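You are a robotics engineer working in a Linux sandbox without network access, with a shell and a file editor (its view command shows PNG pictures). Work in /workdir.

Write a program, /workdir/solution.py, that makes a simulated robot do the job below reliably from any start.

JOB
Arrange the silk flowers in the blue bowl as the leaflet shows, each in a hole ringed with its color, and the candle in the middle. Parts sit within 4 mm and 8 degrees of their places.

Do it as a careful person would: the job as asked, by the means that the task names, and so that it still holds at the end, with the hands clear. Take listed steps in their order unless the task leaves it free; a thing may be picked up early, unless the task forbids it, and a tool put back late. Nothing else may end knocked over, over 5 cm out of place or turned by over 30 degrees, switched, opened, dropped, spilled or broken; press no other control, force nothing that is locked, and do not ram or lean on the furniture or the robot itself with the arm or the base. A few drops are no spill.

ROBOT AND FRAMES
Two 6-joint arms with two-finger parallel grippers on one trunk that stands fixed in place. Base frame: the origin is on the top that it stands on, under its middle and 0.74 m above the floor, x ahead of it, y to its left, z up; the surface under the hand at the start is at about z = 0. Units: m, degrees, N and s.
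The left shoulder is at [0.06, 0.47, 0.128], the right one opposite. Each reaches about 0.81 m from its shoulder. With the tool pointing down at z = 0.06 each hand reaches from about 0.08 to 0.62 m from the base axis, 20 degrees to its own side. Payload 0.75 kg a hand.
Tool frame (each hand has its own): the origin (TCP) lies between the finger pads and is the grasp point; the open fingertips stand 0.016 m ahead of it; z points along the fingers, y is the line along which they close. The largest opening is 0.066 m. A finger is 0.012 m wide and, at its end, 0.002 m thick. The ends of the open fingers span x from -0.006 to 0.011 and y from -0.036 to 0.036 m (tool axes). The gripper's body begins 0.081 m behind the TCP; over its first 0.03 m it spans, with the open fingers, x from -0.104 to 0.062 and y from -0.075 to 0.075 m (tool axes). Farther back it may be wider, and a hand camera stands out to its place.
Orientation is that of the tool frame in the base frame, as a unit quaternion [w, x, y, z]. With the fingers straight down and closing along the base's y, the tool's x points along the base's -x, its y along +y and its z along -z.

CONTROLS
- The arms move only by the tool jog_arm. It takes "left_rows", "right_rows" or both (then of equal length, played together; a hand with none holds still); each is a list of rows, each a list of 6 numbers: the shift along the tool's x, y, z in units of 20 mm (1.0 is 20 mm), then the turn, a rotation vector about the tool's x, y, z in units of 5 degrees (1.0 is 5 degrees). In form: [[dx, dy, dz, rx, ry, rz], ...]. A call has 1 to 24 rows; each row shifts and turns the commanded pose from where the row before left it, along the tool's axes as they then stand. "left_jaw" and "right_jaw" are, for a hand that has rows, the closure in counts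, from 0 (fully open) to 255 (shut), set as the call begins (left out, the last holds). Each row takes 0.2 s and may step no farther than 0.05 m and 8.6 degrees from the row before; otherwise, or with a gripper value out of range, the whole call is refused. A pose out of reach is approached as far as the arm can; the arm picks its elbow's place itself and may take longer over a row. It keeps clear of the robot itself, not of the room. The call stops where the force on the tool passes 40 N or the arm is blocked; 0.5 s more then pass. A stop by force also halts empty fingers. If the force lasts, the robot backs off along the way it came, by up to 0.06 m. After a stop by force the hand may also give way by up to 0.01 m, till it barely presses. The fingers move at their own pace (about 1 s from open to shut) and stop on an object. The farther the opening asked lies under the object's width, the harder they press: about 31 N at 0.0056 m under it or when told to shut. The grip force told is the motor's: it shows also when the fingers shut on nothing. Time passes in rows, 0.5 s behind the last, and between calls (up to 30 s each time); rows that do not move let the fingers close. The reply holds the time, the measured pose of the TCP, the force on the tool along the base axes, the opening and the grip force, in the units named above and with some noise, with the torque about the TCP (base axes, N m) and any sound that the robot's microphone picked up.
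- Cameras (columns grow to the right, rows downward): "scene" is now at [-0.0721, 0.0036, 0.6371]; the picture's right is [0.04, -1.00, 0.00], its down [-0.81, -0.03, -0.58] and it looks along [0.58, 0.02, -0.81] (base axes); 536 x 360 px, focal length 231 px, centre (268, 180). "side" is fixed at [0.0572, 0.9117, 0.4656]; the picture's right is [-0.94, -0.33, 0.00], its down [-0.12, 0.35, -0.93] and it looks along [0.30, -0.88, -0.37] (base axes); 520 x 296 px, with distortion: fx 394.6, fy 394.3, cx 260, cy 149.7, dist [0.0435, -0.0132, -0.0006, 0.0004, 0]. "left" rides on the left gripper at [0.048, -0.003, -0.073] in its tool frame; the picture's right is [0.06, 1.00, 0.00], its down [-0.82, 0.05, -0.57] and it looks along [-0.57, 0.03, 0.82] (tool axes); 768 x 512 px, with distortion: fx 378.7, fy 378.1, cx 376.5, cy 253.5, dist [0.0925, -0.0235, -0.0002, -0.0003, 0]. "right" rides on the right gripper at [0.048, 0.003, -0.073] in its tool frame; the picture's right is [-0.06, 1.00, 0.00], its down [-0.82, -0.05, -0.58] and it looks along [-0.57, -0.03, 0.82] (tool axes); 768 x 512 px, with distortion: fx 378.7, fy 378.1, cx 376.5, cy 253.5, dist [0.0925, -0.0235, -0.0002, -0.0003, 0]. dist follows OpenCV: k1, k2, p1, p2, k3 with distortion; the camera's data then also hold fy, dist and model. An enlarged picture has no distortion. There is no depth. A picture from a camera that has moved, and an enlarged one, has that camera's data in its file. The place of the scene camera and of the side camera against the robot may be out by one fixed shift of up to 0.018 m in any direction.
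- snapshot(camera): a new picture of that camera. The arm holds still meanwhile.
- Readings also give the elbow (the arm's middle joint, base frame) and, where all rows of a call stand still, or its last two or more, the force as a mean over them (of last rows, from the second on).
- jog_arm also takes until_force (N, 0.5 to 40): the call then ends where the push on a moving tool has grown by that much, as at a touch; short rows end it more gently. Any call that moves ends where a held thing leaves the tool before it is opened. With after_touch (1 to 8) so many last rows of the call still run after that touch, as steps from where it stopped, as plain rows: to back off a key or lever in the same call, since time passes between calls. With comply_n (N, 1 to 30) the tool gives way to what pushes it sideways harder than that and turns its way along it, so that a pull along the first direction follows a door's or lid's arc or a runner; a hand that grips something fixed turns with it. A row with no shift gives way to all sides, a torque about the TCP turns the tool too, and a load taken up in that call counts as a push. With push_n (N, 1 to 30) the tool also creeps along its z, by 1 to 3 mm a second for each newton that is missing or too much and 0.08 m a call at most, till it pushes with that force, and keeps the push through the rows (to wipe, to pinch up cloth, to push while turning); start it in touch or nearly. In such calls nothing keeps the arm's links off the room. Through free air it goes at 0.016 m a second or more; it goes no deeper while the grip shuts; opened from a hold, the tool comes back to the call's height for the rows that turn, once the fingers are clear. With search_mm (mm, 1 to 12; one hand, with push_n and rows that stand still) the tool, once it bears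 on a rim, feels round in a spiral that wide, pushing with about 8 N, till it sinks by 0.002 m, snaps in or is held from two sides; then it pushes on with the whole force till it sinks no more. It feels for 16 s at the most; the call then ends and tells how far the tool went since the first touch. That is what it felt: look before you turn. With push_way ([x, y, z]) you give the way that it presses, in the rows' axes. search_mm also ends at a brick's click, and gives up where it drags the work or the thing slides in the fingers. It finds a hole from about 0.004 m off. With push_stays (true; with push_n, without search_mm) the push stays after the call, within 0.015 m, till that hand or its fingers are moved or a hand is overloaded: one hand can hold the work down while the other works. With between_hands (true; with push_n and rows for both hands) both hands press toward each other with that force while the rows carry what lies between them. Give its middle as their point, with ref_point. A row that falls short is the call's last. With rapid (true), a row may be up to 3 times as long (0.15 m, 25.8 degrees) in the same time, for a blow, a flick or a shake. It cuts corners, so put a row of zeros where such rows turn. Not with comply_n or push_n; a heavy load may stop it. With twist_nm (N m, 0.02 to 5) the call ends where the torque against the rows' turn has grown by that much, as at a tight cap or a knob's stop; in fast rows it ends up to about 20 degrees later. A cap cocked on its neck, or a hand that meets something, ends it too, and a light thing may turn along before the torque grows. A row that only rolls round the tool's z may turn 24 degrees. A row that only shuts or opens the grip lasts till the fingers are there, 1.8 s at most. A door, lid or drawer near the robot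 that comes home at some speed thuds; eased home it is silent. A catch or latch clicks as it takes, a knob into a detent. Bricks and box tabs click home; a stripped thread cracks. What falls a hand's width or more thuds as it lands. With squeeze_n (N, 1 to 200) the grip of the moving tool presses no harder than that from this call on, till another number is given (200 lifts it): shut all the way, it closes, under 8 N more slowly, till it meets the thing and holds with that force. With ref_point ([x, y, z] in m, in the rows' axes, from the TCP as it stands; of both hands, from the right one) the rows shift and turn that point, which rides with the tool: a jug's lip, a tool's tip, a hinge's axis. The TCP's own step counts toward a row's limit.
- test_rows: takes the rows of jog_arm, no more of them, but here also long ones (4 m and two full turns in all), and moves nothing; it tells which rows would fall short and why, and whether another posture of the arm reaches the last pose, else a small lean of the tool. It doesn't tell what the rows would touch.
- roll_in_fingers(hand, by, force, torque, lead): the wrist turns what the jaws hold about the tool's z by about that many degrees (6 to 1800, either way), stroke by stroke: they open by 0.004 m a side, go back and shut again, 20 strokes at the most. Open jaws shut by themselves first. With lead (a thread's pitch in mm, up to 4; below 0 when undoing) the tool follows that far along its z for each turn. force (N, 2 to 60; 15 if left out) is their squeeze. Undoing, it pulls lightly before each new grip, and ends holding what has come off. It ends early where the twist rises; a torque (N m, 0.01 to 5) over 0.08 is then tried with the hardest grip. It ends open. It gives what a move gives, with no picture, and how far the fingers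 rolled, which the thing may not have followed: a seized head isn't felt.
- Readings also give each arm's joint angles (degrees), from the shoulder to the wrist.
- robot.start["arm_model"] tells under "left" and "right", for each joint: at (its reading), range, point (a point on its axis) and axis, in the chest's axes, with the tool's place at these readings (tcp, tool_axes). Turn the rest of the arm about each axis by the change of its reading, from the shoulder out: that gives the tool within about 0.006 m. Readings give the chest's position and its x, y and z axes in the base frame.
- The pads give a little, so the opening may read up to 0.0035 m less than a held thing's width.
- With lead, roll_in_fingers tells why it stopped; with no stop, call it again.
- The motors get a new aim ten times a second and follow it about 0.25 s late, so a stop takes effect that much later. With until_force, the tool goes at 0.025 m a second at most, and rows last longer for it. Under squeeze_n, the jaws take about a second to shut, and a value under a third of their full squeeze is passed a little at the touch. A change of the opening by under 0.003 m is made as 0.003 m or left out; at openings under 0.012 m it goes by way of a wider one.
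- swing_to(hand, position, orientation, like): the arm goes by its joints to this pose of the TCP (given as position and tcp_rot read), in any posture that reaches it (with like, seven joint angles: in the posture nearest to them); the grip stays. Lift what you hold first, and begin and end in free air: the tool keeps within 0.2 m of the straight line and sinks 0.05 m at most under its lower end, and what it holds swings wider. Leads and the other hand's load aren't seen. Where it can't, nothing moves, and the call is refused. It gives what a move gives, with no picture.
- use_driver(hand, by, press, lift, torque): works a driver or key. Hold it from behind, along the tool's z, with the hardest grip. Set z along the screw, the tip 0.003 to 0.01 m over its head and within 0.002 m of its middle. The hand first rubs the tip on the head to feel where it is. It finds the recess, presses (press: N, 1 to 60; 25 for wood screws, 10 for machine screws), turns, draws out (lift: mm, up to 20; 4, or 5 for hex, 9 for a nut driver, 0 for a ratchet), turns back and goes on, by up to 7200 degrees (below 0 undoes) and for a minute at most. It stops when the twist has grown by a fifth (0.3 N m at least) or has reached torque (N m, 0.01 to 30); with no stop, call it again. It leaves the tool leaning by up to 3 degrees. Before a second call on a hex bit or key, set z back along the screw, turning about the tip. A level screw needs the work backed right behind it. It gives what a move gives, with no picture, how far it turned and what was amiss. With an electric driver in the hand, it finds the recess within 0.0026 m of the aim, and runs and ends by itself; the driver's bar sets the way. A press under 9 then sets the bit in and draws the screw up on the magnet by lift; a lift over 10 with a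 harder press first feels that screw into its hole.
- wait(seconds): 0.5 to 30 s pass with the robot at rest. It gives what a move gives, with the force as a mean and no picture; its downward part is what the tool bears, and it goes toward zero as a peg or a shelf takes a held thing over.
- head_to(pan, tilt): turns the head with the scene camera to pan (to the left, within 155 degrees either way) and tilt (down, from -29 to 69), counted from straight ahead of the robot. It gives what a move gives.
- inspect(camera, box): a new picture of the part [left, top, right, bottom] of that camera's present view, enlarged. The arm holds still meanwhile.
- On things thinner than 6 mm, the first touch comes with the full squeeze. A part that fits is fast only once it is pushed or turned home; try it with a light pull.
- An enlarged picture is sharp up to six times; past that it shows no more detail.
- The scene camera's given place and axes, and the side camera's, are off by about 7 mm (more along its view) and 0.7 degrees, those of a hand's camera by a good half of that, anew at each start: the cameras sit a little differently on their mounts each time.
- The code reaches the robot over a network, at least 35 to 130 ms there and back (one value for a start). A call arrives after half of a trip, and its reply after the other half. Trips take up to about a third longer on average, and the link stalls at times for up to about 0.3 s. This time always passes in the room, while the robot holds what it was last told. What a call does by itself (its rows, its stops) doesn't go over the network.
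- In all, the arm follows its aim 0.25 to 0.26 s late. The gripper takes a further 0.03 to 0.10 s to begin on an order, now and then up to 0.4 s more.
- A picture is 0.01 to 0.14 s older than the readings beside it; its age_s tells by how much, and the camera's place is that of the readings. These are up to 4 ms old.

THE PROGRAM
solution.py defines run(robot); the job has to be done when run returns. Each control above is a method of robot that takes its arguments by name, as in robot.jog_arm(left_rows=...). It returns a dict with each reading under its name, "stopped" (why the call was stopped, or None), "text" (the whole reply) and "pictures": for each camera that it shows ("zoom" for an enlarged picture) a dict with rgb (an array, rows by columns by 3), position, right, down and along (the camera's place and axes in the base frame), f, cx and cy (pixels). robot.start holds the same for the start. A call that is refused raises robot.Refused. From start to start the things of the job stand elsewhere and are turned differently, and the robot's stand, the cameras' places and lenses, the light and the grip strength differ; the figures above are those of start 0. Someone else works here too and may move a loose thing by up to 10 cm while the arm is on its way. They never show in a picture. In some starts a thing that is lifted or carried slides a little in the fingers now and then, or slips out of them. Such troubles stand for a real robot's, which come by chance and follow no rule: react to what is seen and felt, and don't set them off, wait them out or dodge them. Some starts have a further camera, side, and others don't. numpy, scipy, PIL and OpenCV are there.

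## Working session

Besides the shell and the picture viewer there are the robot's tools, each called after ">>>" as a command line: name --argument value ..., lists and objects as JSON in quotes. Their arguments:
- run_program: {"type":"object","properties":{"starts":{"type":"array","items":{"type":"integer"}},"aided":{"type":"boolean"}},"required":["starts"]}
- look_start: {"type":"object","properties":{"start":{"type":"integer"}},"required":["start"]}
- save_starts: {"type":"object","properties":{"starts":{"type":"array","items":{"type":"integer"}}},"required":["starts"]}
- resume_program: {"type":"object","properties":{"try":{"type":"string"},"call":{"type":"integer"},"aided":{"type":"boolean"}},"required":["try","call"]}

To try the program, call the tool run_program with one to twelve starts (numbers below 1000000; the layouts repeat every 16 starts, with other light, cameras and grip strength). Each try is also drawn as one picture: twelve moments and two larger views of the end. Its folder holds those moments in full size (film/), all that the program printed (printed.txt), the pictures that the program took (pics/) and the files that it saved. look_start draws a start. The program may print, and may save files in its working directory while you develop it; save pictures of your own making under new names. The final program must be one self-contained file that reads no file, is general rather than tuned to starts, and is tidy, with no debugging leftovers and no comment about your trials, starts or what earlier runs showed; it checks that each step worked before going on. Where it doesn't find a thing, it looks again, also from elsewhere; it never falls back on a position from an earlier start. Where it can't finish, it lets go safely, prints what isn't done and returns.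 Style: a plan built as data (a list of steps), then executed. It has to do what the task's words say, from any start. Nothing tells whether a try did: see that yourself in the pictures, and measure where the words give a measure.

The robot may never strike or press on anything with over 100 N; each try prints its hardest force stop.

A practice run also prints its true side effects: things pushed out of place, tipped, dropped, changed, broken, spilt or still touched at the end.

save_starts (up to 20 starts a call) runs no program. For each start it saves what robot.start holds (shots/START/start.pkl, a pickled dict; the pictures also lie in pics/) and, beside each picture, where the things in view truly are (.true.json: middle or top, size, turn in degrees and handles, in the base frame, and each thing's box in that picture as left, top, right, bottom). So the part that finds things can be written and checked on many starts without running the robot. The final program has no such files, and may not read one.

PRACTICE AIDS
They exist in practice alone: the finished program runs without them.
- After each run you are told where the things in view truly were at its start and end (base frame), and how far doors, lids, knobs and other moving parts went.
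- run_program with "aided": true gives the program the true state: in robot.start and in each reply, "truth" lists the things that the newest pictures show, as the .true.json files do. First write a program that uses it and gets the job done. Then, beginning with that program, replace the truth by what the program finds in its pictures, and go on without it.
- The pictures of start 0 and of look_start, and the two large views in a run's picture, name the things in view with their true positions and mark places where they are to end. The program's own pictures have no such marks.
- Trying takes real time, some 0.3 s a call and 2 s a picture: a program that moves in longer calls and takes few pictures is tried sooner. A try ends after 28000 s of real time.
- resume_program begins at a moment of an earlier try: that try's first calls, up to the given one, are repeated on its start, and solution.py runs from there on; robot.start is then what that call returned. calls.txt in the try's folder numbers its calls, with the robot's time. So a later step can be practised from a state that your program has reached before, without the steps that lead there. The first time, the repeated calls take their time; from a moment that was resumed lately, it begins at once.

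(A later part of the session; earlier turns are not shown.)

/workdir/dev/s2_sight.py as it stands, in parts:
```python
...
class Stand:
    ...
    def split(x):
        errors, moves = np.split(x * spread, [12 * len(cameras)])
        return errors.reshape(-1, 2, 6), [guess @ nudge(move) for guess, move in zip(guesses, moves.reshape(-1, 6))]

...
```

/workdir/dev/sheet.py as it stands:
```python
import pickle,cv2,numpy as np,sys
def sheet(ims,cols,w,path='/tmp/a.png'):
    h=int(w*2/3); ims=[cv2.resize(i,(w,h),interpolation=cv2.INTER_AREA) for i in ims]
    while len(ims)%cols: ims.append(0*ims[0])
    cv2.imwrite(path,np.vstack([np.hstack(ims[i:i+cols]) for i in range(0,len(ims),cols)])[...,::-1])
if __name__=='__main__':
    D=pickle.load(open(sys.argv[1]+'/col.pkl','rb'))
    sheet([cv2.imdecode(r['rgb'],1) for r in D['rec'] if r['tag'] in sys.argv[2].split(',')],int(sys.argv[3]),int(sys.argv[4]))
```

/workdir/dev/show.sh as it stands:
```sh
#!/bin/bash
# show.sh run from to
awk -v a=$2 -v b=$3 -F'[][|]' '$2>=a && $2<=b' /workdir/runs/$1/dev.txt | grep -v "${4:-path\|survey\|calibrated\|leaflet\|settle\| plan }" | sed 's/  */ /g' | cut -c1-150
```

>>> run_program --starts '[32,34,37,44,45,46]' --aided true

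```text
start 32: the program ran to its end; ended at 476 s after 268 calls; force stops 0; side effects: none; picture: runs/017_start32/film.png
truly, at the start (base frame, m): footed bowl middle [0.421, 0.144, 0.036], turned -83.0 degrees; flower frog middle [0.254, 0.382, 0.027], turned -116.0 degrees; white silk chrysanthemum middle [0.331, -0.287, 0.016], turned -130.0 degrees; red silk rose middle [0.256, -0.058, 0.013], turned -177.0 degrees; white silk chrysanthemum middle [0.519, 0.317, 0.016], turned -89.0 degrees; red silk rose middle [0.125, 0.104, 0.013], turned -104.0 degrees; white silk chrysanthemum middle [0.424, 0.289, 0.016], turned -112.0 degrees; red silk rose middle [0.504, -0.25, 0.013], turned 39.0 degrees; yellow silk tulip middle [0.521, -0.104, 0.011], turned -178.0 degrees; yellow silk tulip middle [0.418, -0.296, 0.011], turned 93.0 degrees; yellow silk tulip middle [0.234, -0.248, 0.011], turned -156.0 degrees; taper candle middle [0.434, 0.517, 0.102], turned -83.0 degrees; stem holder middle [0.31, -0.13, 0.018], turned -90.0 degrees; stem holder middle [0.42, -0.13, 0.018], turned -90.0 degrees; centerpiece leaflet middle [0.673, 0.18, 0.133], turned -87.0 degrees; stem holder middle [0.442, 0.45, 0.018], turned -83.0 degrees
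truly, at the end (base frame, m): footed bowl middle [0.421, 0.144, 0.036], turned -83.0 degrees; flower frog middle [0.271, 0.428, 0.027], turned 162.0 degrees; white silk chrysanthemum middle [0.331, -0.287, 0.016], turned -130.0 degrees; red silk rose middle [0.256, -0.058, 0.013], turned -177.0 degrees; white silk chrysanthemum middle [0.519, 0.317, 0.016], turned -89.0 degrees; red silk rose middle [0.125, 0.104, 0.013], turned -104.0 degrees; white silk chrysanthemum middle [0.424, 0.289, 0.016], turned -112.0 degrees; red silk rose middle [0.504, -0.25, 0.013], turned 39.0 degrees; yellow silk tulip middle [0.521, -0.104, 0.011], turned -178.0 degrees; yellow silk tulip middle [0.418, -0.296, 0.011], turned 93.0 degrees; yellow silk tulip middle [0.234, -0.248, 0.011], turned -156.0 degrees; taper candle middle [0.434, 0.517, 0.102], turned -83.0 degrees
put the frog into the bowl: the bowl has been moved
put the frog into the bowl: the bowl has been moved
put the frog into the bowl: the bowl has been moved
put the frog into the bowl: the bowl has been moved
put the frog into the bowl: the bowl has been moved
put the frog into the bowl: the bowl has been moved
Not done: put the frog into the bowl; calibrate on the frog in the bowl and find the flowers; set white chrysanthemum 1; set white chrysanthemum 2; set white chrysanthemum 3; set red rose 1; set red rose 2; set red rose 3; set yellow tulip 1; set yellow tulip 2; set yellow tulip 3; set the candle; check the centerpiece and take the hands away

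start 34: the program ran to its end; ended at 1541 s after 833 calls; force stops 1, the hardest at 47 N; side effects: none; picture: runs/017_start34/film.png
truly, at the start (base frame, m): footed bowl middle [0.348, 0.023, 0.036], turned -9.0 degrees; flower frog middle [0.269, 0.21, 0.027], turned -96.0 degrees; white silk chrysanthemum middle [0.217, -0.339, 0.016], turned -138.0 degrees; red silk rose middle [0.188, -0.124, 0.017], turned -156.0 degrees; white silk chrysanthemum middle [0.516, 0.356, 0.016], turned -97.0 degrees; red silk rose middle [0.303, -0.433, 0.013], turned 136.0 degrees; white silk chrysanthemum middle [0.305, 0.371, 0.016], turned -55.0 degrees; red silk rose middle [0.528, -0.397, 0.013], turned 101.0 degrees; yellow silk tulip middle [0.197, -0.076, 0.011], turned 126.0 degrees; yellow silk tulip middle [0.601, -0.258, 0.01], turned -153.0 degrees; yellow silk tulip middle [0.574, -0.299, 0.011], turned 24.0 degrees; taper candle middle [0.432, 0.398, 0.102], turned -94.0 degrees; stem holder middle [0.29, -0.255, 0.018], turned -85.0 degrees; stem holder middle [0.42, -0.23, 0.018], turned -90.0 degrees; stem holder middle [0.428, 0.33, 0.018], turned -94.0 degrees; centerpiece leaflet middle [0.67, 0.074, 0.133], turned -93.0 degrees
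truly, at the end (base frame, m): footed bowl middle [0.348, 0.023, 0.036], turned -9.0 degrees; flower frog middle [0.348, 0.022, 0.074], turned -136.0 degrees; white silk chrysanthemum middle [0.334, 0.081, 0.105], turned -93.0 degrees; red silk rose middle [0.361, -0.037, 0.105], turned -144.0 degrees; white silk chrysanthemum middle [0.305, -0.02, 0.105], turned 176.0 degrees; red silk rose middle [0.29, 0.041, 0.105], turned 59.0 degrees; white silk chrysanthemum middle [0.406, 0.006, 0.105], turned -120.0 degrees; red silk rose middle [0.392, 0.063, 0.106], turned -88.0 degrees; yellow silk tulip middle [0.197, -0.076, 0.011], turned 126.0 degrees; yellow silk tulip middle [0.601, -0.258, 0.01], turned -153.0 degrees; yellow silk tulip middle [0.574, -0.299, 0.011], turned 24.0 degrees; taper candle middle [0.432, 0.398, 0.102], turned -94.0 degrees
put the frog into the bowl: the frog does not come to rest in the bowl
put the frog into the bowl: the frog does not come to rest in the bowl
put the frog into the bowl: the left arm was stopped on its way (stopped in row 8 (left hand): the held thing left the tool; the commanded pose is now the measured one)
set red rose 1: the right arm was stopped on its way (stopped in row 3 (right hand): the held thing left the tool; the commanded pose is now the measured one)
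set red rose 1: the red rose is not to be seen in the hand
set red rose 1: the right arm was stopped on its way (stopped in row 5 (right hand): the force on the tool passed its limit at 47 N (the readings are from after the stop); the commanded pose is now the measured one)
set red rose 3: no loose red rose is in sight
set red rose 3: no hand can get at a red rose
set red rose 3: no loose red rose is in sight
set red rose 3: no loose red rose is in sight
set red rose 3: no loose red rose is in sight
set red rose 3: the red rose has been moved
Not done: set red rose 3; set yellow tulip 1; set yellow tulip 2; set yellow tulip 3; set the candle; check the centerpiece and take the hands away

start 37: the program ran to its end; ended at 1205 s after 659 calls; force stops 0; side effects: none; picture: runs/017_start37/film.png
truly, at the start (base frame, m): footed bowl middle [0.378, 0.119, 0.036], turned 95.0 degrees; flower frog middle [0.149, 0.276, 0.027], turned -115.0 degrees; white silk chrysanthemum middle [0.515, -0.152, 0.016], turned -108.0 degrees; red silk rose middle [0.222, -0.534, 0.014], turned -163.0 degrees; white silk chrysanthemum middle [0.373, 0.536, 0.016], turned -4.0 degrees; red silk rose middle [0.323, -0.403, 0.016], turned -70.0 degrees; white silk chrysanthemum middle [0.542, 0.342, 0.052], turned -46.0 degrees; red silk rose middle [0.188, -0.017, 0.013], turned 74.0 degrees; yellow silk tulip middle [0.416, -0.383, 0.011], turned 83.0 degrees; yellow silk tulip middle [0.306, -0.043, 0.011], turned -141.0 degrees; yellow silk tulip middle [0.362, -0.461, 0.011], turned -91.0 degrees; taper candle middle [0.406, 0.464, 0.102], turned -70.0 degrees; stem holder middle [0.363, -0.258, 0.018], turned -84.0 degrees; stem holder middle [0.228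, -0.222, 0.018], turned -96.0 degrees; stem holder middle [0.429, 0.4, 0.018], turned -70.0 degrees; centerpiece leaflet middle [0.64, 0.133, 0.133], turned -84.0 degrees
truly, at the end (base frame, m): footed bowl middle [0.378, 0.119, 0.036], turned 95.0 degrees; flower frog middle [0.378, 0.119, 0.074], turned -123.0 degrees; white silk chrysanthemum middle [0.345, 0.068, 0.105], turned 106.0 degrees; red silk rose middle [0.404, 0.065, 0.106], turned -154.0 degrees; white silk chrysanthemum middle [0.439, 0.117, 0.105], turned -51.0 degrees; red silk rose middle [0.411, 0.172, 0.105], turned 74.0 degrees; white silk chrysanthemum middle [0.35, 0.173, 0.105], turned -46.0 degrees; red silk rose middle [0.319, 0.121, 0.106], turned -51.0 degrees; yellow silk tulip middle [0.376, 0.077, 0.138], turned -177.0 degrees; yellow silk tulip middle [0.415, 0.14, 0.138], turned -4.0 degrees; yellow silk tulip middle [0.342, 0.141, 0.138], turned 58.0 degrees; taper candle middle [0.378, 0.119, 0.172], turned -144.0 degrees
set red rose 3: the fingers did not close on the red rose
The centerpiece is done.

start 44: the program ran to its end; ended at 1225 s after 680 calls; force stops 0; side effects: none; picture: runs/017_start44/film.png
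truly, at the start (base frame, m): footed bowl middle [0.244, -0.073, 0.036], turned -161.0 degrees; flower frog middle [0.168, 0.201, 0.027], turned 118.0 degrees; white silk chrysanthemum middle [0.467, -0.165, 0.016], turned -143.0 degrees; red silk rose middle [0.292, -0.559, 0.013], turned 82.0 degrees; white silk chrysanthemum middle [0.461, 0.224, 0.016], turned 94.0 degrees; red silk rose middle [0.072, -0.296, 0.013], turned 1.0 degrees; white silk chrysanthemum middle [0.365, 0.09, 0.016], turned -108.0 degrees; red silk rose middle [0.461, -0.265, 0.013], turned -132.0 degrees; yellow silk tulip middle [0.432, -0.447, 0.011], turned -37.0 degrees; yellow silk tulip middle [0.389, -0.095, 0.011], turned -73.0 degrees; yellow silk tulip middle [0.669, -0.519, 0.011], turned -153.0 degrees; taper candle middle [0.38, 0.318, 0.102], turned -90.0 degrees; stem holder middle [0.37, -0.33, 0.018], turned -90.0 degrees; stem holder middle [0.26, -0.33, 0.018], turned -90.0 degrees; stem holder middle [0.38, 0.25, 0.018], turned -90.0 degrees
truly, at the end (base frame, m): footed bowl middle [0.244, -0.073, 0.036], turned -161.0 degrees; flower frog middle [0.245, -0.072, 0.074], turned -76.0 degrees; white silk chrysanthemum middle [0.259, -0.131, 0.105], turned 152.0 degrees; red silk rose middle [0.302, -0.088, 0.106], turned 95.0 degrees; white silk chrysanthemum middle [0.288, -0.03, 0.105], turned 176.0 degrees; red silk rose middle [0.203, -0.114, 0.106], turned -1.0 degrees; white silk chrysanthemum middle [0.187, -0.057, 0.105], turned -167.0 degrees; red silk rose middle [0.232, -0.013, 0.105], turned 2.0 degrees; yellow silk tulip middle [0.274, -0.103, 0.138], turned -130.0 degrees; yellow silk tulip middle [0.256, -0.032, 0.138], turned 74.0 degrees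; yellow silk tulip middle [0.203, -0.083, 0.138], turned 113.0 degrees; taper candle middle [0.245, -0.073, 0.172], turned -163.0 degrees; stem holder middle [0.26, -0.33, 0.018], turned -90.0 degrees
put the frog into the bowl: the frog does not come to rest in the bowl
put the frog into the bowl: the frog does not come to rest in the bowl
put the frog into the bowl: the frog does not come to rest in the bowl
The centerpiece is done.

start 45: the program ran to its end; ended at 974 s after 530 calls; force stops 0; side effects: none; picture: runs/017_start45/film.png
truly, at the start (base frame, m): footed bowl middle [0.362, 0.079, 0.036], turned 2.0 degrees; flower frog middle [0.241, 0.252, 0.027], turned 94.0 degrees; white silk chrysanthemum middle [0.501, -0.203, 0.016], turned -131.0 degrees; red silk rose middle [0.219, 0.06, 0.013], turned 154.0 degrees; white silk chrysanthemum middle [0.372, 0.558, 0.016], turned 5.0 degrees; red silk rose middle [0.289, -0.182, 0.067], turned 63.0 degrees; white silk chrysanthemum middle [0.251, 0.41, 0.016], turned 88.0 degrees; red silk rose middle [0.124, -0.188, 0.013], turned -14.0 degrees; yellow silk tulip middle [0.388, -0.043, 0.011], turned -40.0 degrees; yellow silk tulip middle [0.351, -0.4, 0.011], turned 131.0 degrees; yellow silk tulip middle [0.415, -0.423, 0.016], turned -117.0 degrees; taper candle middle [0.364, 0.412, 0.102], turned -76.0 degrees; stem holder middle [0.4, -0.211, 0.018], turned -87.0 degrees; stem holder middle [0.291, -0.217, 0.018], turned -87.0 degrees; stem holder middle [0.38, 0.346, 0.018], turned -76.0 degrees; centerpiece leaflet middle [0.585, 0.086, 0.133], turned -93.0 degrees
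truly, at the end (base frame, m): footed bowl middle [0.296, 0.051, 0.036], turned 1.0 degrees; flower frog middle [0.296, 0.05, 0.074], turned 149.0 degrees; white silk chrysanthemum middle [0.245, 0.08, 0.105], turned 85.0 degrees; red silk rose middle [0.296, 0.11, 0.106], turned -165.0 degrees; white silk chrysanthemum middle [0.349, 0.079, 0.105], turned -134.0 degrees; red silk rose middle [0.289, -0.182, 0.067], turned 63.0 degrees; white silk chrysanthemum middle [0.295, -0.011, 0.105], turned -108.0 degrees; red silk rose middle [0.245, 0.02, 0.106], turned -19.0 degrees; yellow silk tulip middle [0.388, -0.043, 0.011], turned -40.0 degrees; yellow silk tulip middle [0.351, -0.4, 0.011], turned 131.0 degrees; yellow silk tulip middle [0.415, -0.423, 0.016], turned -117.0 degrees; taper candle middle [0.364, 0.412, 0.102], turned -76.0 degrees; stem holder middle [0.38, 0.346, 0.018], turned -76.0 degrees
put the frog into the bowl: the bowl's recess is not to be seen
put the frog into the bowl: the frog does not sit flat in the bowl
set red rose 3: no loose red rose is in sight
set red rose 3: no loose red rose is in sight
set red rose 3: no loose red rose is in sight
set red rose 3: the red rose is not where it was seen
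set red rose 3: no loose red rose is in sight
set red rose 3: no loose red rose is in sight
Not done: set red rose 3; set yellow tulip 1; set yellow tulip 2; set yellow tulip 3; set the candle; check the centerpiece and take the hands away

start 46: the program ran to its end; ended at 1011 s after 544 calls; force stops 0; side effects: none; picture: runs/017_start46/film.png
truly, at the start (base frame, m): footed bowl middle [0.367, 0.103, 0.036], turned -80.0 degrees; flower frog middle [0.08, 0.205, 0.027], turned 6.0 degrees; white silk chrysanthemum middle [0.183, -0.19, 0.016], turned -167.0 degrees; red silk rose middle [0.383, -0.335, 0.029], turned 158.0 degrees; white silk chrysanthemum middle [0.291, 0.522, 0.016], turned -14.0 degrees; red silk rose middle [0.514, -0.169, 0.013], turned -50.0 degrees; white silk chrysanthemum middle [0.404, 0.292, 0.016], turned 80.0 degrees; red silk rose middle [0.19, 0.069, 0.013], turned -55.0 degrees; yellow silk tulip middle [0.388, -0.046, 0.011], turned 88.0 degrees; yellow silk tulip middle [0.257, -0.364, 0.011], turned 108.0 degrees; yellow silk tulip middle [0.185, -0.073, 0.011], turned 178.0 degrees; taper candle middle [0.272, 0.447, 0.102], turned -67.0 degrees; stem holder middle [0.26, -0.18, 0.018], turned -90.0 degrees; stem holder middle [0.37, -0.18, 0.018], turned -90.0 degrees; centerpiece leaflet middle [0.63, 0.161, 0.133], turned -92.0 degrees; stem holder middle [0.299, 0.384, 0.018], turned -67.0 degrees
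truly, at the end (base frame, m): footed bowl middle [0.367, 0.103, 0.036], turned -80.0 degrees; flower frog middle [0.368, 0.103, 0.074], turned 104.0 degrees; white silk chrysanthemum middle [0.426, 0.086, 0.105], turned -65.0 degrees; red silk rose middle [0.382, 0.046, 0.106], turned 64.0 degrees; white silk chrysanthemum middle [0.353, 0.162, 0.105], turned -60.0 degrees; red silk rose middle [0.311, 0.118, 0.106], turned -58.0 degrees; white silk chrysanthemum middle [0.324, 0.061, 0.105], turned -153.0 degrees; red silk rose middle [0.411, 0.143, 0.106], turned -120.0 degrees; yellow silk tulip middle [0.356, 0.061, 0.138], turned 149.0 degrees; yellow silk tulip middle [0.337, 0.132, 0.138], turned 157.0 degrees; yellow silk tulip middle [0.409, 0.114, 0.138], turned -28.0 degrees; taper candle middle [0.368, 0.103, 0.172], turned -96.0 degrees; stem holder middle [0.298, 0.384, 0.018], turned -67.0 degrees
The centerpiece is done.
```

```bash
cd /workdir/dev; grep -h "bowl under" ../runs/017_*/dev.txt | awk '{printf "%.2f/%.1f  ", $5/$6,$6}'; echo; ./show.sh 017_start44 45 135 "path\|survey\|calibrated\|leaflet\| plan \|approach"; echo; ./show.sh 017_start34 45 200 "path\|survey\|calibrated\|leaflet\| plan \|approach" | head -90
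```

```text
0.16/10.4  0.16/10.4  0.17/10.4  0.16/10.4  0.17/10.4  0.15/10.4  0.82/9.8  0.71/7.8  0.78/10.4  0.98/10.4  0.60/9.8  0.50/5.2  0.58/9.8  0.56/5.2  0.93/9.8  0.92/9.8  0.87/10.4  
[46|55|82s] bowl [ 0.2479 -0.0729] 0.8513728166237855
[47|57|82s] track 8 [ 0.0039 -0.0019 -0.0062] -0.0
[53|69|82s] STEP put the frog into the bowl 0
[57|73|95s] recess [ 0.2494 -0.0734 0.0699] 0.901673
[60|76|100s] frog by hand 8 [ 0.5 -0.2 0.1] 0.4
[64|80|106s] at grasp [-1.6 -0.1 -1. ] [0.7 0. 0.2]
[65|81|108s] grip 0.027 0.0274
[68|85|113s] bowl under frog 5.863772392272949 9.75
[69|86|113s] frog by hand 5 [-0.4 0.6 -0.5] 2.6
[73|90|118s] frog by hand 5 [0.3 0.5 0.2] 1.6
[74|91|120s] advance -27 [ 3.3148 -1.0296 -0.1245] [ 1.9 -7.9 -6.3]
[75|92|121s] advance -20 [ 3.3984 0.2752 -3.9792] [ 2.2 -5.8 -4.6]
[76|93|123s] advance -12 [ 1.0399 0.0107 -6.9776] [-0.2 -3.6 -5.5]
[76|93|123s] frog down [ 1. -0. 19.] True [-0.2 -3.6 -5.5]
[76|93|123s] SETBACK Setback('the frog does not come to rest in the bowl') 
[76|93|123s] STEP put the frog into the bowl 1
[89|106|147s] bowl [ 0.2478 -0.073 ] 0.8547343963231795
[90|108|147s] frog [0.2543 0.0962 0.03 ] [0.2553 0.0972 0.0304] [-0.0015 -0.0054 1. ] 8
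[101|125|162s] recess [ 0.2494 -0.0736 0.0702] 0.84879196
[105|129|174s] frog by hand 9 [1.5 0.8 0.2] 0.4
[109|133|180s] at grasp [-0.5 -0.3 -0.1] [ 0.3 -0.6 1. ]
[110|134|182s] grip 0.0268 0.0274
[114|139|195s] bowl under frog 2.613213062286377 5.2
[115|140|195s] frog by hand 5 [-0.4 0.1 -0.6] 1.3
[119|144|200s] frog by hand 5 [-0.2 -0.3 -0.1] 0.1
[120|145|202s] advance -27 [-0.091 -0.4398 0.6519] [ 2. -8.2 -5.5]
[121|146|203s] advance -20 [ 0.3114 -1.015 -2.6716] [-0.5 -3.6 -6.1]
[122|147|204s] advance -12 [ 0.4117 0.0416 -8.1153] [-0.5 -3.6 -2.4]
[122|147|204s] frog down [ 0.5 -0.1 20.1] True [-0.5 -3.6 -2.4]
[122|147|204s] SETBACK Setback('the frog does not come to rest in the bowl') 
[122|147|204s] STEP put the frog into the bowl 2
[135|160|230s] bowl [ 0.2468 -0.0743] 0.8380996263944185

[47|56|98s] track 8 [-0.0075 -0.0071 -0.0085] 0.0
[49|58|99s] bowl [0.3584 0.0217] 0.8518591293921837
[50|60|99s] track 8 [ 0.005 0.0076 -0.0125] 0.0
[56|72|99s] STEP put the frog into the bowl 0
[60|76|113s] recess [0.3556 0.022 0.074 ] 0.96563363
[63|79|117s] frog by hand 7 [ 0.4 0.1 -0.1] 0.1
[67|83|123s] at grasp [ 1.4 -0.5 -0.1] [ 0.3 -0.5 1.2]
[68|84|125s] grip 0.0269 0.0274
[72|89|135s] bowl under frog 8.012996673583984 9.75
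[73|90|135s] frog by hand 5 [ 2.2 -0.4 -0.4] 1.8
[77|94|140s] frog by hand 5 [-0.1 -0.4 -0.1] 0.4
[78|95|142s] advance -27 [-3.425 0.6842 -2.2993] [ 4.1 -5.1 -5.6]
[79|96|143s] advance -20 [-2.9896 0.7287 -4.8571] [ 2.5 -4.5 -6.1]
[80|97|145s] advance -12 [ -1.2207 0.8388 -10.2689] [ 1.8 -1.8 -6.2]
[80|97|145s] frog down [-0.7 -1.4 22.3] True [ 1.8 -1.8 -6.2]
[80|97|145s] SETBACK Setback('the frog does not come to rest in the bowl') 
[80|97|145s] STEP put the frog into the bowl 1
[95|112|177s] bowl [0.3584 0.0218] 0.855270899259127
[96|114|177s] frog [0.2223 0.1234 0.03 ] [0.2216 0.1233 0.0322] [-0.005 0.0039 1. ] 8
[106|130|190s] recess [0.3551 0.0226 0.0739] 0.9950587
[109|133|194s] frog by hand 9 [ 0.9 -0.9 -0.3] 0.1
[113|137|200s] at grasp [0.1 1.3 0.6] [-1. 0.3 1.2]
[114|138|202s] grip 0.0278 0.0274
[117|142|208s] bowl under frog 5.513781547546387 7.800000000000001
[118|143|208s] frog by hand 6 [ 0.3 0.3 -0. ] 1.4
[122|147|212s] frog by hand 6 [-0.1 -0.3 0. ] 0.2
[123|148|214s] advance -27 [ 0.8195 -0.0696 -2.5621] [ 3.5 -4.7 -6.5]
[124|149|215s] advance -20 [ 0.3552 0.2998 -4.4944] [ 2.4 -3.6 -5.3]
[125|150|217s] advance -12 [ 0.2617 0.841 -9.9348] [ 0.7 0.1 -4.8]
[125|150|217s] frog down [ 0.6 -1. 22. ] True [ 0.7 0.1 -4.8]
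[125|150|217s] SETBACK Setback('the frog does not come to rest in the bowl') 
[125|150|217s] STEP put the frog into the bowl 2
[138|163|243s] bowl [0.3583 0.0217] 0.8552101330879406
[139|165|243s] frog [0.4791 0.1115 0.03 ] [0.4951 0.1139 0.0342] [-0.0048 0.0069 1. ] 9
[149|181|257s] recess [0.3549 0.0211 0.0733] 0.93250823
[152|184|261s] frog by hand 8 [ 0.7 -0.1 -1.1] 0.5
[156|188|267s] at grasp [ 0.7 -1.7 -2.2] [-0.5 -0.4 1.1]
[157|189|269s] grip 0.027 0.0274
[158|190|271s] STOPPED stopped in row 8 (left hand): the held thing left the tool; the commanded pose is now the measured one
[158|190|271s] SETBACK Setback('the left arm was stopped on its way (stopped in row 8 (left hand): the held thing left the tool; the commanded pose is
[158|190|271s] STEP put the frog into the bowl 3
[163|195|280s] bowl [0.3585 0.0217] 0.8550416506253755
[164|197|280s] frog [0.476 0.1148 0.03 ] [0.4918 0.1184 0.034 ] [-0.0047 0.0068 1. ] 9
[174|213|294s] recess [0.3553 0.0226 0.0742] 0.9940321
[178|217|305s] frog by hand 8 [ 0.7 -0.3 -0.7] 0.4
[182|221|311s] at grasp [-0.7 -0.5 0.3] [0.5 0.8 1. ]
[183|222|314s] grip 0.0272 0.0274
[186|226|319s] bowl under frog 8.117927551269531 10.4
[187|227|319s] frog by hand 4 [ 0. 0.1 -0.5] 1.5
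[191|231|324s] frog by hand 4 [0.1 0.2 0.1] 0.1
[192|232|326s] advance -27 [-1.3725 0.4673 -2.2192] [ 4.3 -5.4 -5.4]
[193|233|327s] advance -20 [-0.8619 0.3198 -2.9349] [ 3.7 -5.2 -5.7]
[194|234|329s] advance -12 [-0.4113 0.3587 -4.2429] [ 3.6 -5.2 -6.6]
[195|235|330s] advance -4 [-0.5992 0.0981 -5.2646] [ 2.1 -2.7 -5.2]
[196|236|332s] advance 2 [-0.8059 0.1391 -7.9531] [-0.4 0.4 -5.7]
[196|236|332s] frog down [-0.6 -0.6 6. ] True [-0.4 0.4 -5.7]
[199|239|336s] frog by hand 8 [-0.6 -0.9 -0.3] 0.4
[199|239|336s] STEP calibrate on the frog in the bowl and find the flowers 0
```

```bash
cd /workdir/dev; grep -m1 "bowl under" ../runs/017_start32/dev.txt; grep -m1 "bowl under" ../runs/017_start46/dev.txt; ./show.sh 017_start45 0 130 "path\|survey\|calibrated\|leaflet\| plan \|approach" | head -60; cat > pics.py <<'EOF'
import sys,glob,cv2,numpy as np
from sheet import sheet
# pics.py cols width run:n,n run:n
ims=[]
for a in sys.argv[3:]:
    r,ns=a.split(':')
    for n in ns.split(','):
        f=sorted(glob.glob(f'/workdir/runs/{r}/pics/*.png'),key=lambda p:abs(int(p.split('/')[-1].split('_')[0])-int(n)))[0]
        im=cv2.imread(f)[...,::-1].copy(); cv2.putText(im,f.split('/')[-1][:-4],(5,30),0,1,(0,255,255),2); ims.append(im)
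sheet(ims,int(sys.argv[1]),int(sys.argv[2]))
EOF
```

```text
[69|86|116s]   bowl under frog 1.6968801021575928 10.4
[69|86|127s]   bowl under frog 9.073122024536133 10.4
[0|0|0s] STEP look over the table 0
[6|6|11s] bowl [0.3656 0.0712] 0.8232533626067332
[7|8|11s] frog [0.2374 0.2367 0.03 ] [0.2436 0.242 0.0288] [0.0014 0.0014 1. ] 8
[13|20|11s] STEP calibrate on the frog 0
[45|54|89s] track 8 [ 0.0235 -0.0071 -0.0109] 0.0
[47|56|90s] bowl [0.3597 0.0781] 0.8347681241157726
[48|58|90s] track 8 [ 0.0264 -0.0056 -0.0149] 0.0
[54|70|90s] STEP put the frog into the bowl 0
[59|75|107s] recess [0.3576 0.0772 0.0691] 0.47823906
[59|75|107s] SETBACK Setback("the bowl's recess is not to be seen") 
[59|75|107s] STEP put the frog into the bowl 1
[62|78|113s] bowl [0.2945 0.0481] 0.8476527531941731
[63|80|113s] track 8 [ 0.023 -0.0004 -0.0201] 0.0
[73|96|128s] recess [0.2934 0.0489 0.0692] 0.94925535
[76|99|134s] frog by hand 7 [ 0.6 0.3 -0.6] 0.2
[80|103|140s] at grasp [-0.5 1.2 -1.2] [ 0.4 -0.3 2.1]
[81|104|142s] grip 0.0268 0.0274
[84|108|148s] bowl under frog 9.025179862976074 9.75
[85|109|148s] frog by hand 7 [ 0.1 0.6 -0.5] 2.1
[89|113|153s] frog by hand 7 [ 0.3 -0. 0.2] 0.4
[90|114|155s] advance -27 [-0.8731 -0.0696 -2.1305] [ 3.8 -5.5 -6.4]
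[91|115|156s] advance -20 [ 0.4215 1.0389 -3.6919] [ 1.4 -5.6 -5.9]
[92|116|158s] advance -12 [-1.3343 -1.763 -3.4164] [ 0.2 -1.8 -0.5]
[93|117|160s] advance -4 [-1.8855 -3.3772 -6.2295] [-4.9 7.1 9.7]
[93|117|160s] frog down [-2.8 2.7 10.2] True [-4.9 7.1 9.7]
[96|120|164s] frog by hand 5 [-1.9 1.4 7.4] 4.2
[96|120|164s] SETBACK Setback('the frog does not sit flat in the bowl') 
[96|120|164s] STEP put the frog into the bowl 2
[100|124|171s] bowl [0.7304 0.3157] -0.04488977102132943
[101|126|171s] track 3 [ 1.418 0.8175 -0.0279] 0.022
[102|128|171s] frog [0.2929 0.0513 0.077 ] [0.2914 0.0509 0.0867] [-0.1083 0.1538 0.9822] 8
[111|143|184s] frog by hand 7 [-0.2 -0.9 -0.5] 10.8
[115|147|191s] at grasp [ 0.1 -1.5 -1.6] [0.6 0. 1.2]
[116|148|193s] grip 0.0274 0.0274
[119|152|198s] bowl under frog 8.946613311767578 9.75
[120|153|198s] frog by hand 6 [-0.7 -0. -1.9] 3.5
[124|157|203s] frog by hand 6 [0.4 0.3 0.2] 0.7
[125|158|205s] advance -27 [ 1.2579 -0.457 0.2443] [-0.9 0.6 -5.7]
[126|159|206s] advance -20 [ 1.2906 -0.1408 -1.1494] [ 0.6 -0.6 -3.9]
[127|160|208s] advance -12 [ 0.1469 0.3331 -0.3451] [ 0. -0.4 -5.4]
[128|161|209s] advance -4 [ 0.0973 -0.1158 -0.6334] [-1. -0.8 -4.4]
[129|162|210s] advance 2 [ 0.1804 -0.3173 -1.1176] [ 0. -0.6 -4.4]
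[130|163|212s] advance 7 [ 0.2551 -0.1946 -5.7106] [-0.4 0. 8.5]
```

```bash
cd /workdir/dev; ls ../runs/017_start32/pics | sed -n '150,175p' | tr '\n' ' '; python pics.py 3 500 017_start32:74,75,76 017_start46:74,75,76 017_start45:64,66,106
```

```text
199_left.png 203_left.json 203_left.png 214_zoom.json 214_zoom.png 216_scene.json 216_scene.png 229_scene.json 229_scene.png 230_zoom.json 230_zoom.png 231_zoom.json 231_zoom.png 232_zoom.json 232_zoom.png 233_zoom.json 233_zoom.png 234_zoom.json 234_zoom.png 235_zoom.json 235_zoom.png 236_zoom.json 236_zoom.png 238_left.json 238_left.png 240_left.json 
```

View /tmp/a.png

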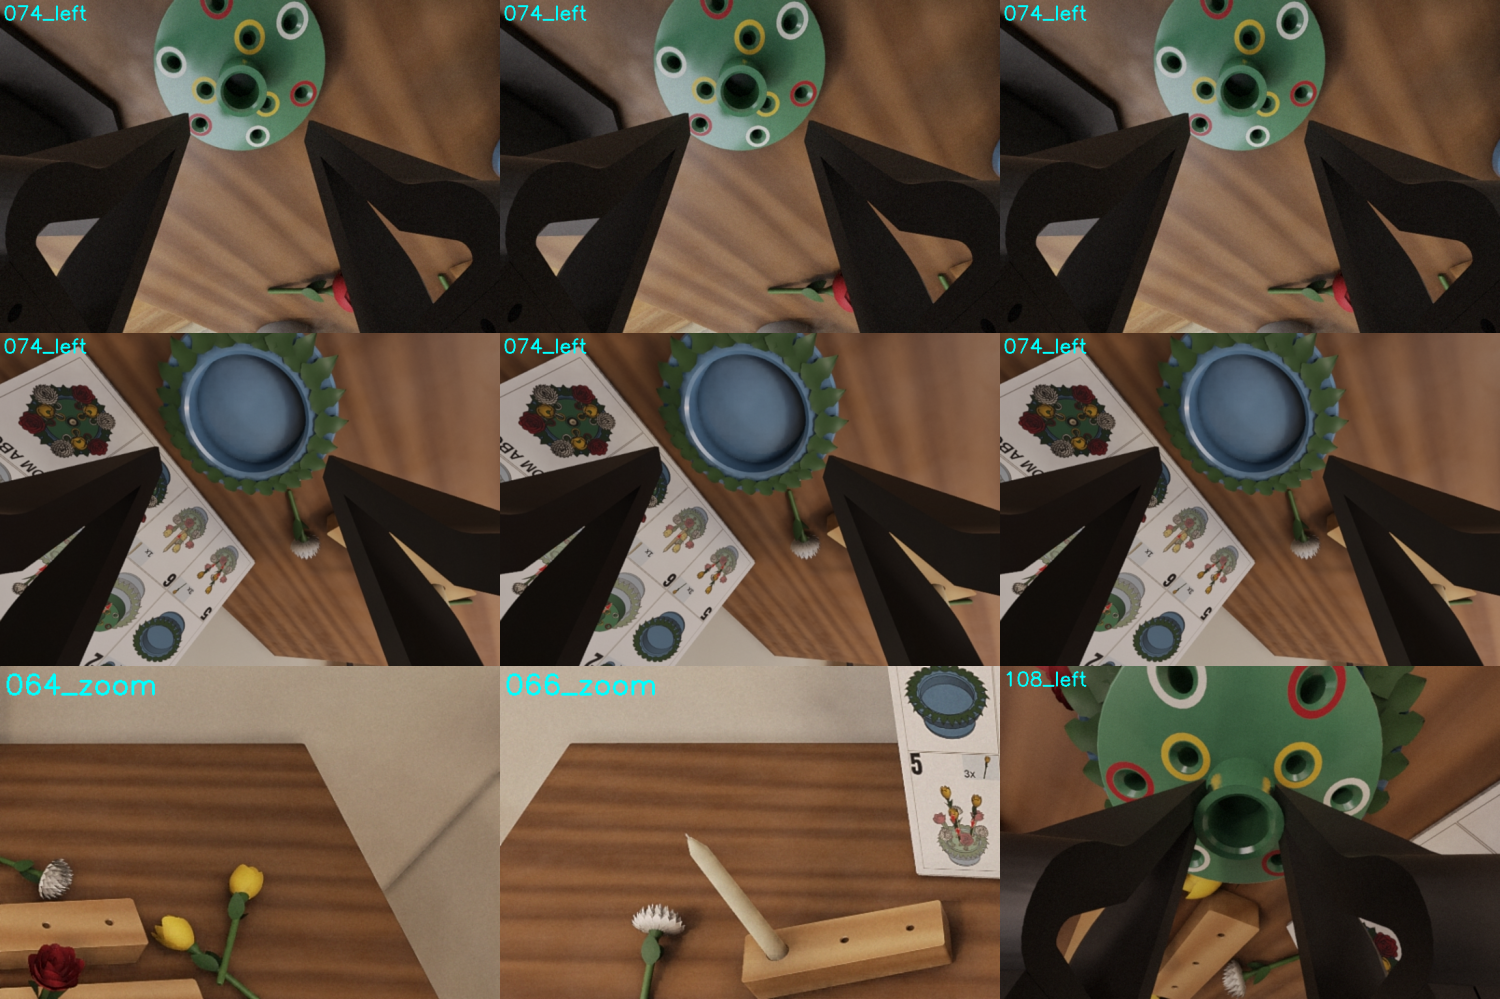

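```bash
cd /workdir/dev; python pics.py 3 500 017_start32:84 017_start46:84 017_start44:83,137 017_start45:72,74
```

```text
(no output)
```

View /tmp/a.png

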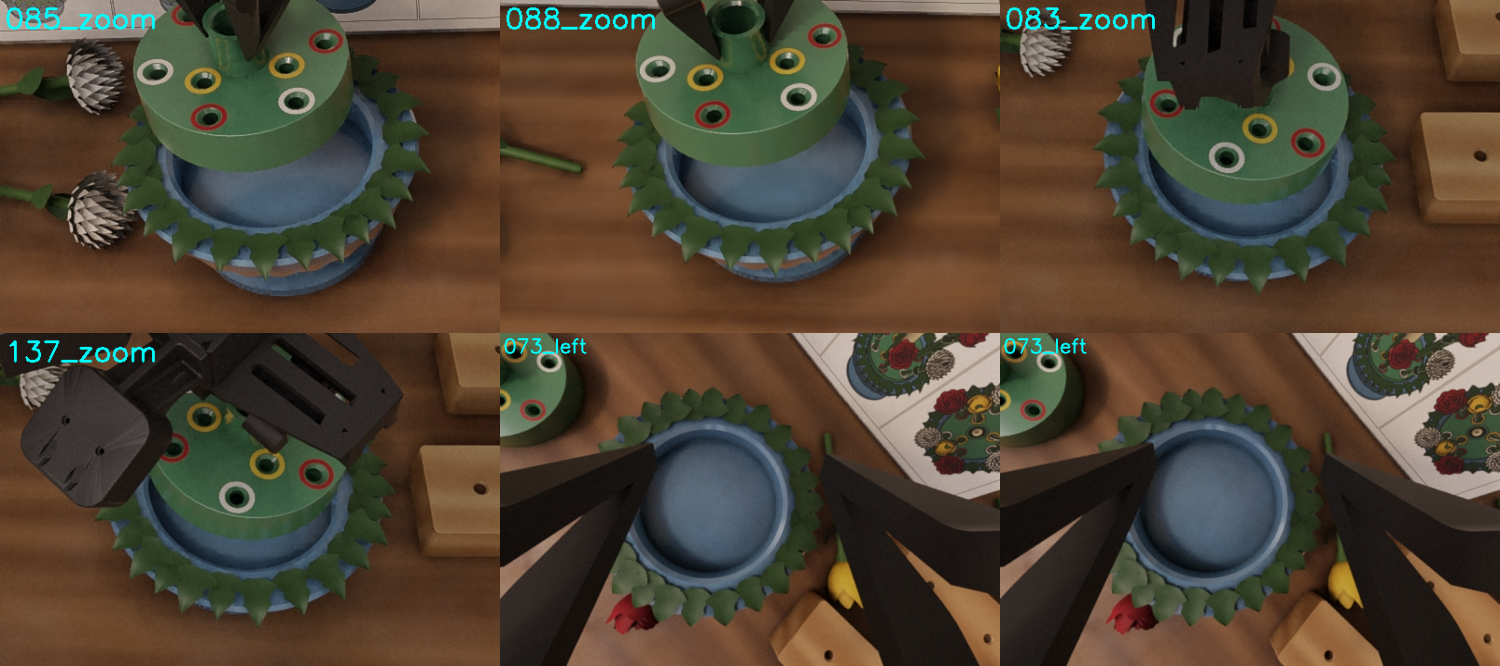

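```bash
cd /workdir/dev; grep -n "STEP\|SETBACK" ../runs/017_start34/dev.txt | cut -c1-110 | sed -n '12,60p'; ./show.sh 017_start34 365 520 "path\|calibrated\|leaflet\| plan \|approach\|advance\|survey [cty]" | head -120
```

```text
258:[294|346|528s] STEP set white chrysanthemum 2 0
293:[330|385|590s] STEP set white chrysanthemum 3 0
330:[368|426|660s] STEP set red rose 1 0
363:[405|466|738s] SETBACK Setback('the right arm was stopped on its way (stopped in row 3 (right hand): the h
364:[405|466|738s] STEP set red rose 1 1
417:[473|546|871s] SETBACK Setback('the red rose is not to be seen in the hand') 
418:[473|546|871s] STEP set red rose 1 2
423:[479|552|886s] SETBACK Setback('the right arm was stopped on its way (stopped in row 5 (right hand): the f
424:[479|552|886s] STEP set red rose 1 3
560:[634|734|1180s] STEP set red rose 2 0
596:[671|774|1249s] STEP set red rose 3 0
597:[671|774|1249s] SETBACK Setback('no loose red rose is in sight') 
598:[671|774|1249s] STEP set red rose 3 1
621:[706|816|1313s] SETBACK Setback('no hand can get at a red rose') 
622:[706|816|1313s] STEP set red rose 3 2
639:[737|854|1367s] SETBACK Setback('no loose red rose is in sight') 
640:[737|854|1367s] STEP set red rose 3 3
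657:[764|888|1408s] SETBACK Setback('no loose red rose is in sight') 
658:[764|888|1408s] STEP set red rose 3 4
675:[793|924|1454s] SETBACK Setback('no loose red rose is in sight') 
676:[793|924|1454s] STEP set red rose 3 5
703:[830|969|1532s] SETBACK Setback('the red rose has been moved') 
[365|423|656s] pushed 25.9 True [-0.5 4.5 2.7] 0.0358
[367|425|660s] seated white chrysanthemum 120 frog [0.3536 0.0224 0.0787]
[368|426|660s] shows right white chrysanthemum 1.0 1.0 57.0
[368|426|660s] STEP set red rose 1 0
[375|433|680s] close rose mid [ 0.306 -0.433 0.021] axis [-0.79 -0.55 0.28] fit [1. 1. 1.] score 57 ERR [ 3.3 -0.5 7.7] dtilt -5.3
[375|433|680s] errand right lean 60 at 0.103 hole 180 [ 0.2724 -0.457 0.0327]
[379|437|693s] shows right red rose 1.0 1.0 76.0
[383|441|699s] at grasp [ 1.7 0.6 -1.4] [-0.1 -0.1 1.8]
[384|442|701s] grip 0.0344 0.032
[390|450|716s] in hand turned 9.9 grip [-9.5 0.8 7.3] fit [0.985 1. 0.8054] axis [-0.8933 -0.1524 -0.4228]
[390|450|716s] held rose mid [ 0.454 -0.117 0.136] axis [ 0.41 -0.7 0.59] fit [0.99 1. 0.81] score 32 ERR [ 3.2 -3.8 4.5] dtilt -2.9
[391|452|716s] track 8 [-0.0012 -0.024 0.0856] -0.0
[405|466|738s] STOPPED stopped in row 3 (right hand): the held thing left the tool; the commanded pose is now the measured one
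[405|466|738s] SETBACK Setback('the right arm was stopped on its way (stopped in row 3 (right hand): the held thing left the tool; the commanded pose 
[405|466|738s] STEP set red rose 1 1
[414|476|754s] track 5 [-0.7224 0.0469 0.0396] -0.111
[437|505|788s] survey rose mid [ 0.524 -0.4 0.019] axis [-0.98 -0.02 0.18] fit [0.74 0.48 1. ] score 90
[437|505|788s] survey rose mid [ 0.194 -0.126 0.02 ] axis [ 0.3 -0.95 0.08] fit [0.69 0.86 0.99] score 90
[437|505|788s] survey rose mid [ 0.185 -0.126 0.051] axis [-0.06 -0.56 0.82] fit [0.54 0.32 0.28] score 36
[441|509|802s] close rose mid [ 0.532 -0.4 0.014] axis [-0.99 -0.01 0.16] fit [0.97 0.96 1. ] score 58 ERR [ 3.5 -3.5 1.1] dtilt 1.5
[441|509|802s] errand right lean -60 at 0.103 hole 180 [ 0.4891 -0.401 0.0212]
[444|512|810s] shows right red rose 1.0 1.0 42.0
[448|516|817s] at grasp [-1.2 1.5 -0.6] [-3.2 -0.8 1.1]
[449|517|819s] grip 0.032 0.032
[455|525|839s] in hand turned 3.1 grip [1.9 0.1 1.4] fit [0.9879 0.9938 0.998 ] axis [ 0.8647 0.0547 -0.4992]
[455|525|839s] held rose mid [ 0.412 -0.078 0.188] axis [ 0.29 -0.52 0.8 ] fit [0.99 0.99 1. ] score 33 ERR [ 7.5 -1.6 1.8] dtilt 0.4
[456|527|839s] track 5 [-0.0282 -0.0126 0.0404] 0.0
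[467|538|859s] pushed 2.0 True [-6.6 1.6 11.7] 0.0294
[473|546|871s] in hand turned 60.4 grip [-0.1 0. -0.1] fit [0. 0. 0.1625] axis [ 0.8636 -0.0799 0.4979]
[473|546|871s] held rose mid [0.188 0.038 0.154] axis [0.66 0.23 0.72] fit [0. 0. 0.16] score 1 ERR [-44.7 -35.7 -46.9] dtilt -61.9
[473|546|871s] SETBACK Setback('the red rose is not to be seen in the hand') 
[473|546|871s] STEP set red rose 1 2
[479|552|886s] STOPPED stopped in row 5 (right hand): the force on the tool passed its limit at 47 N (the readings are from after the stop); the comma
[479|552|886s] SETBACK Setback('the right arm was stopped on its way (stopped in row 5 (right hand): the force on the tool passed its limit at 47 N (t
[479|552|886s] STEP set red rose 1 3
[499|573|922s] track 5 [ 1.2837 -0.1494 0.0435] -0.007
```

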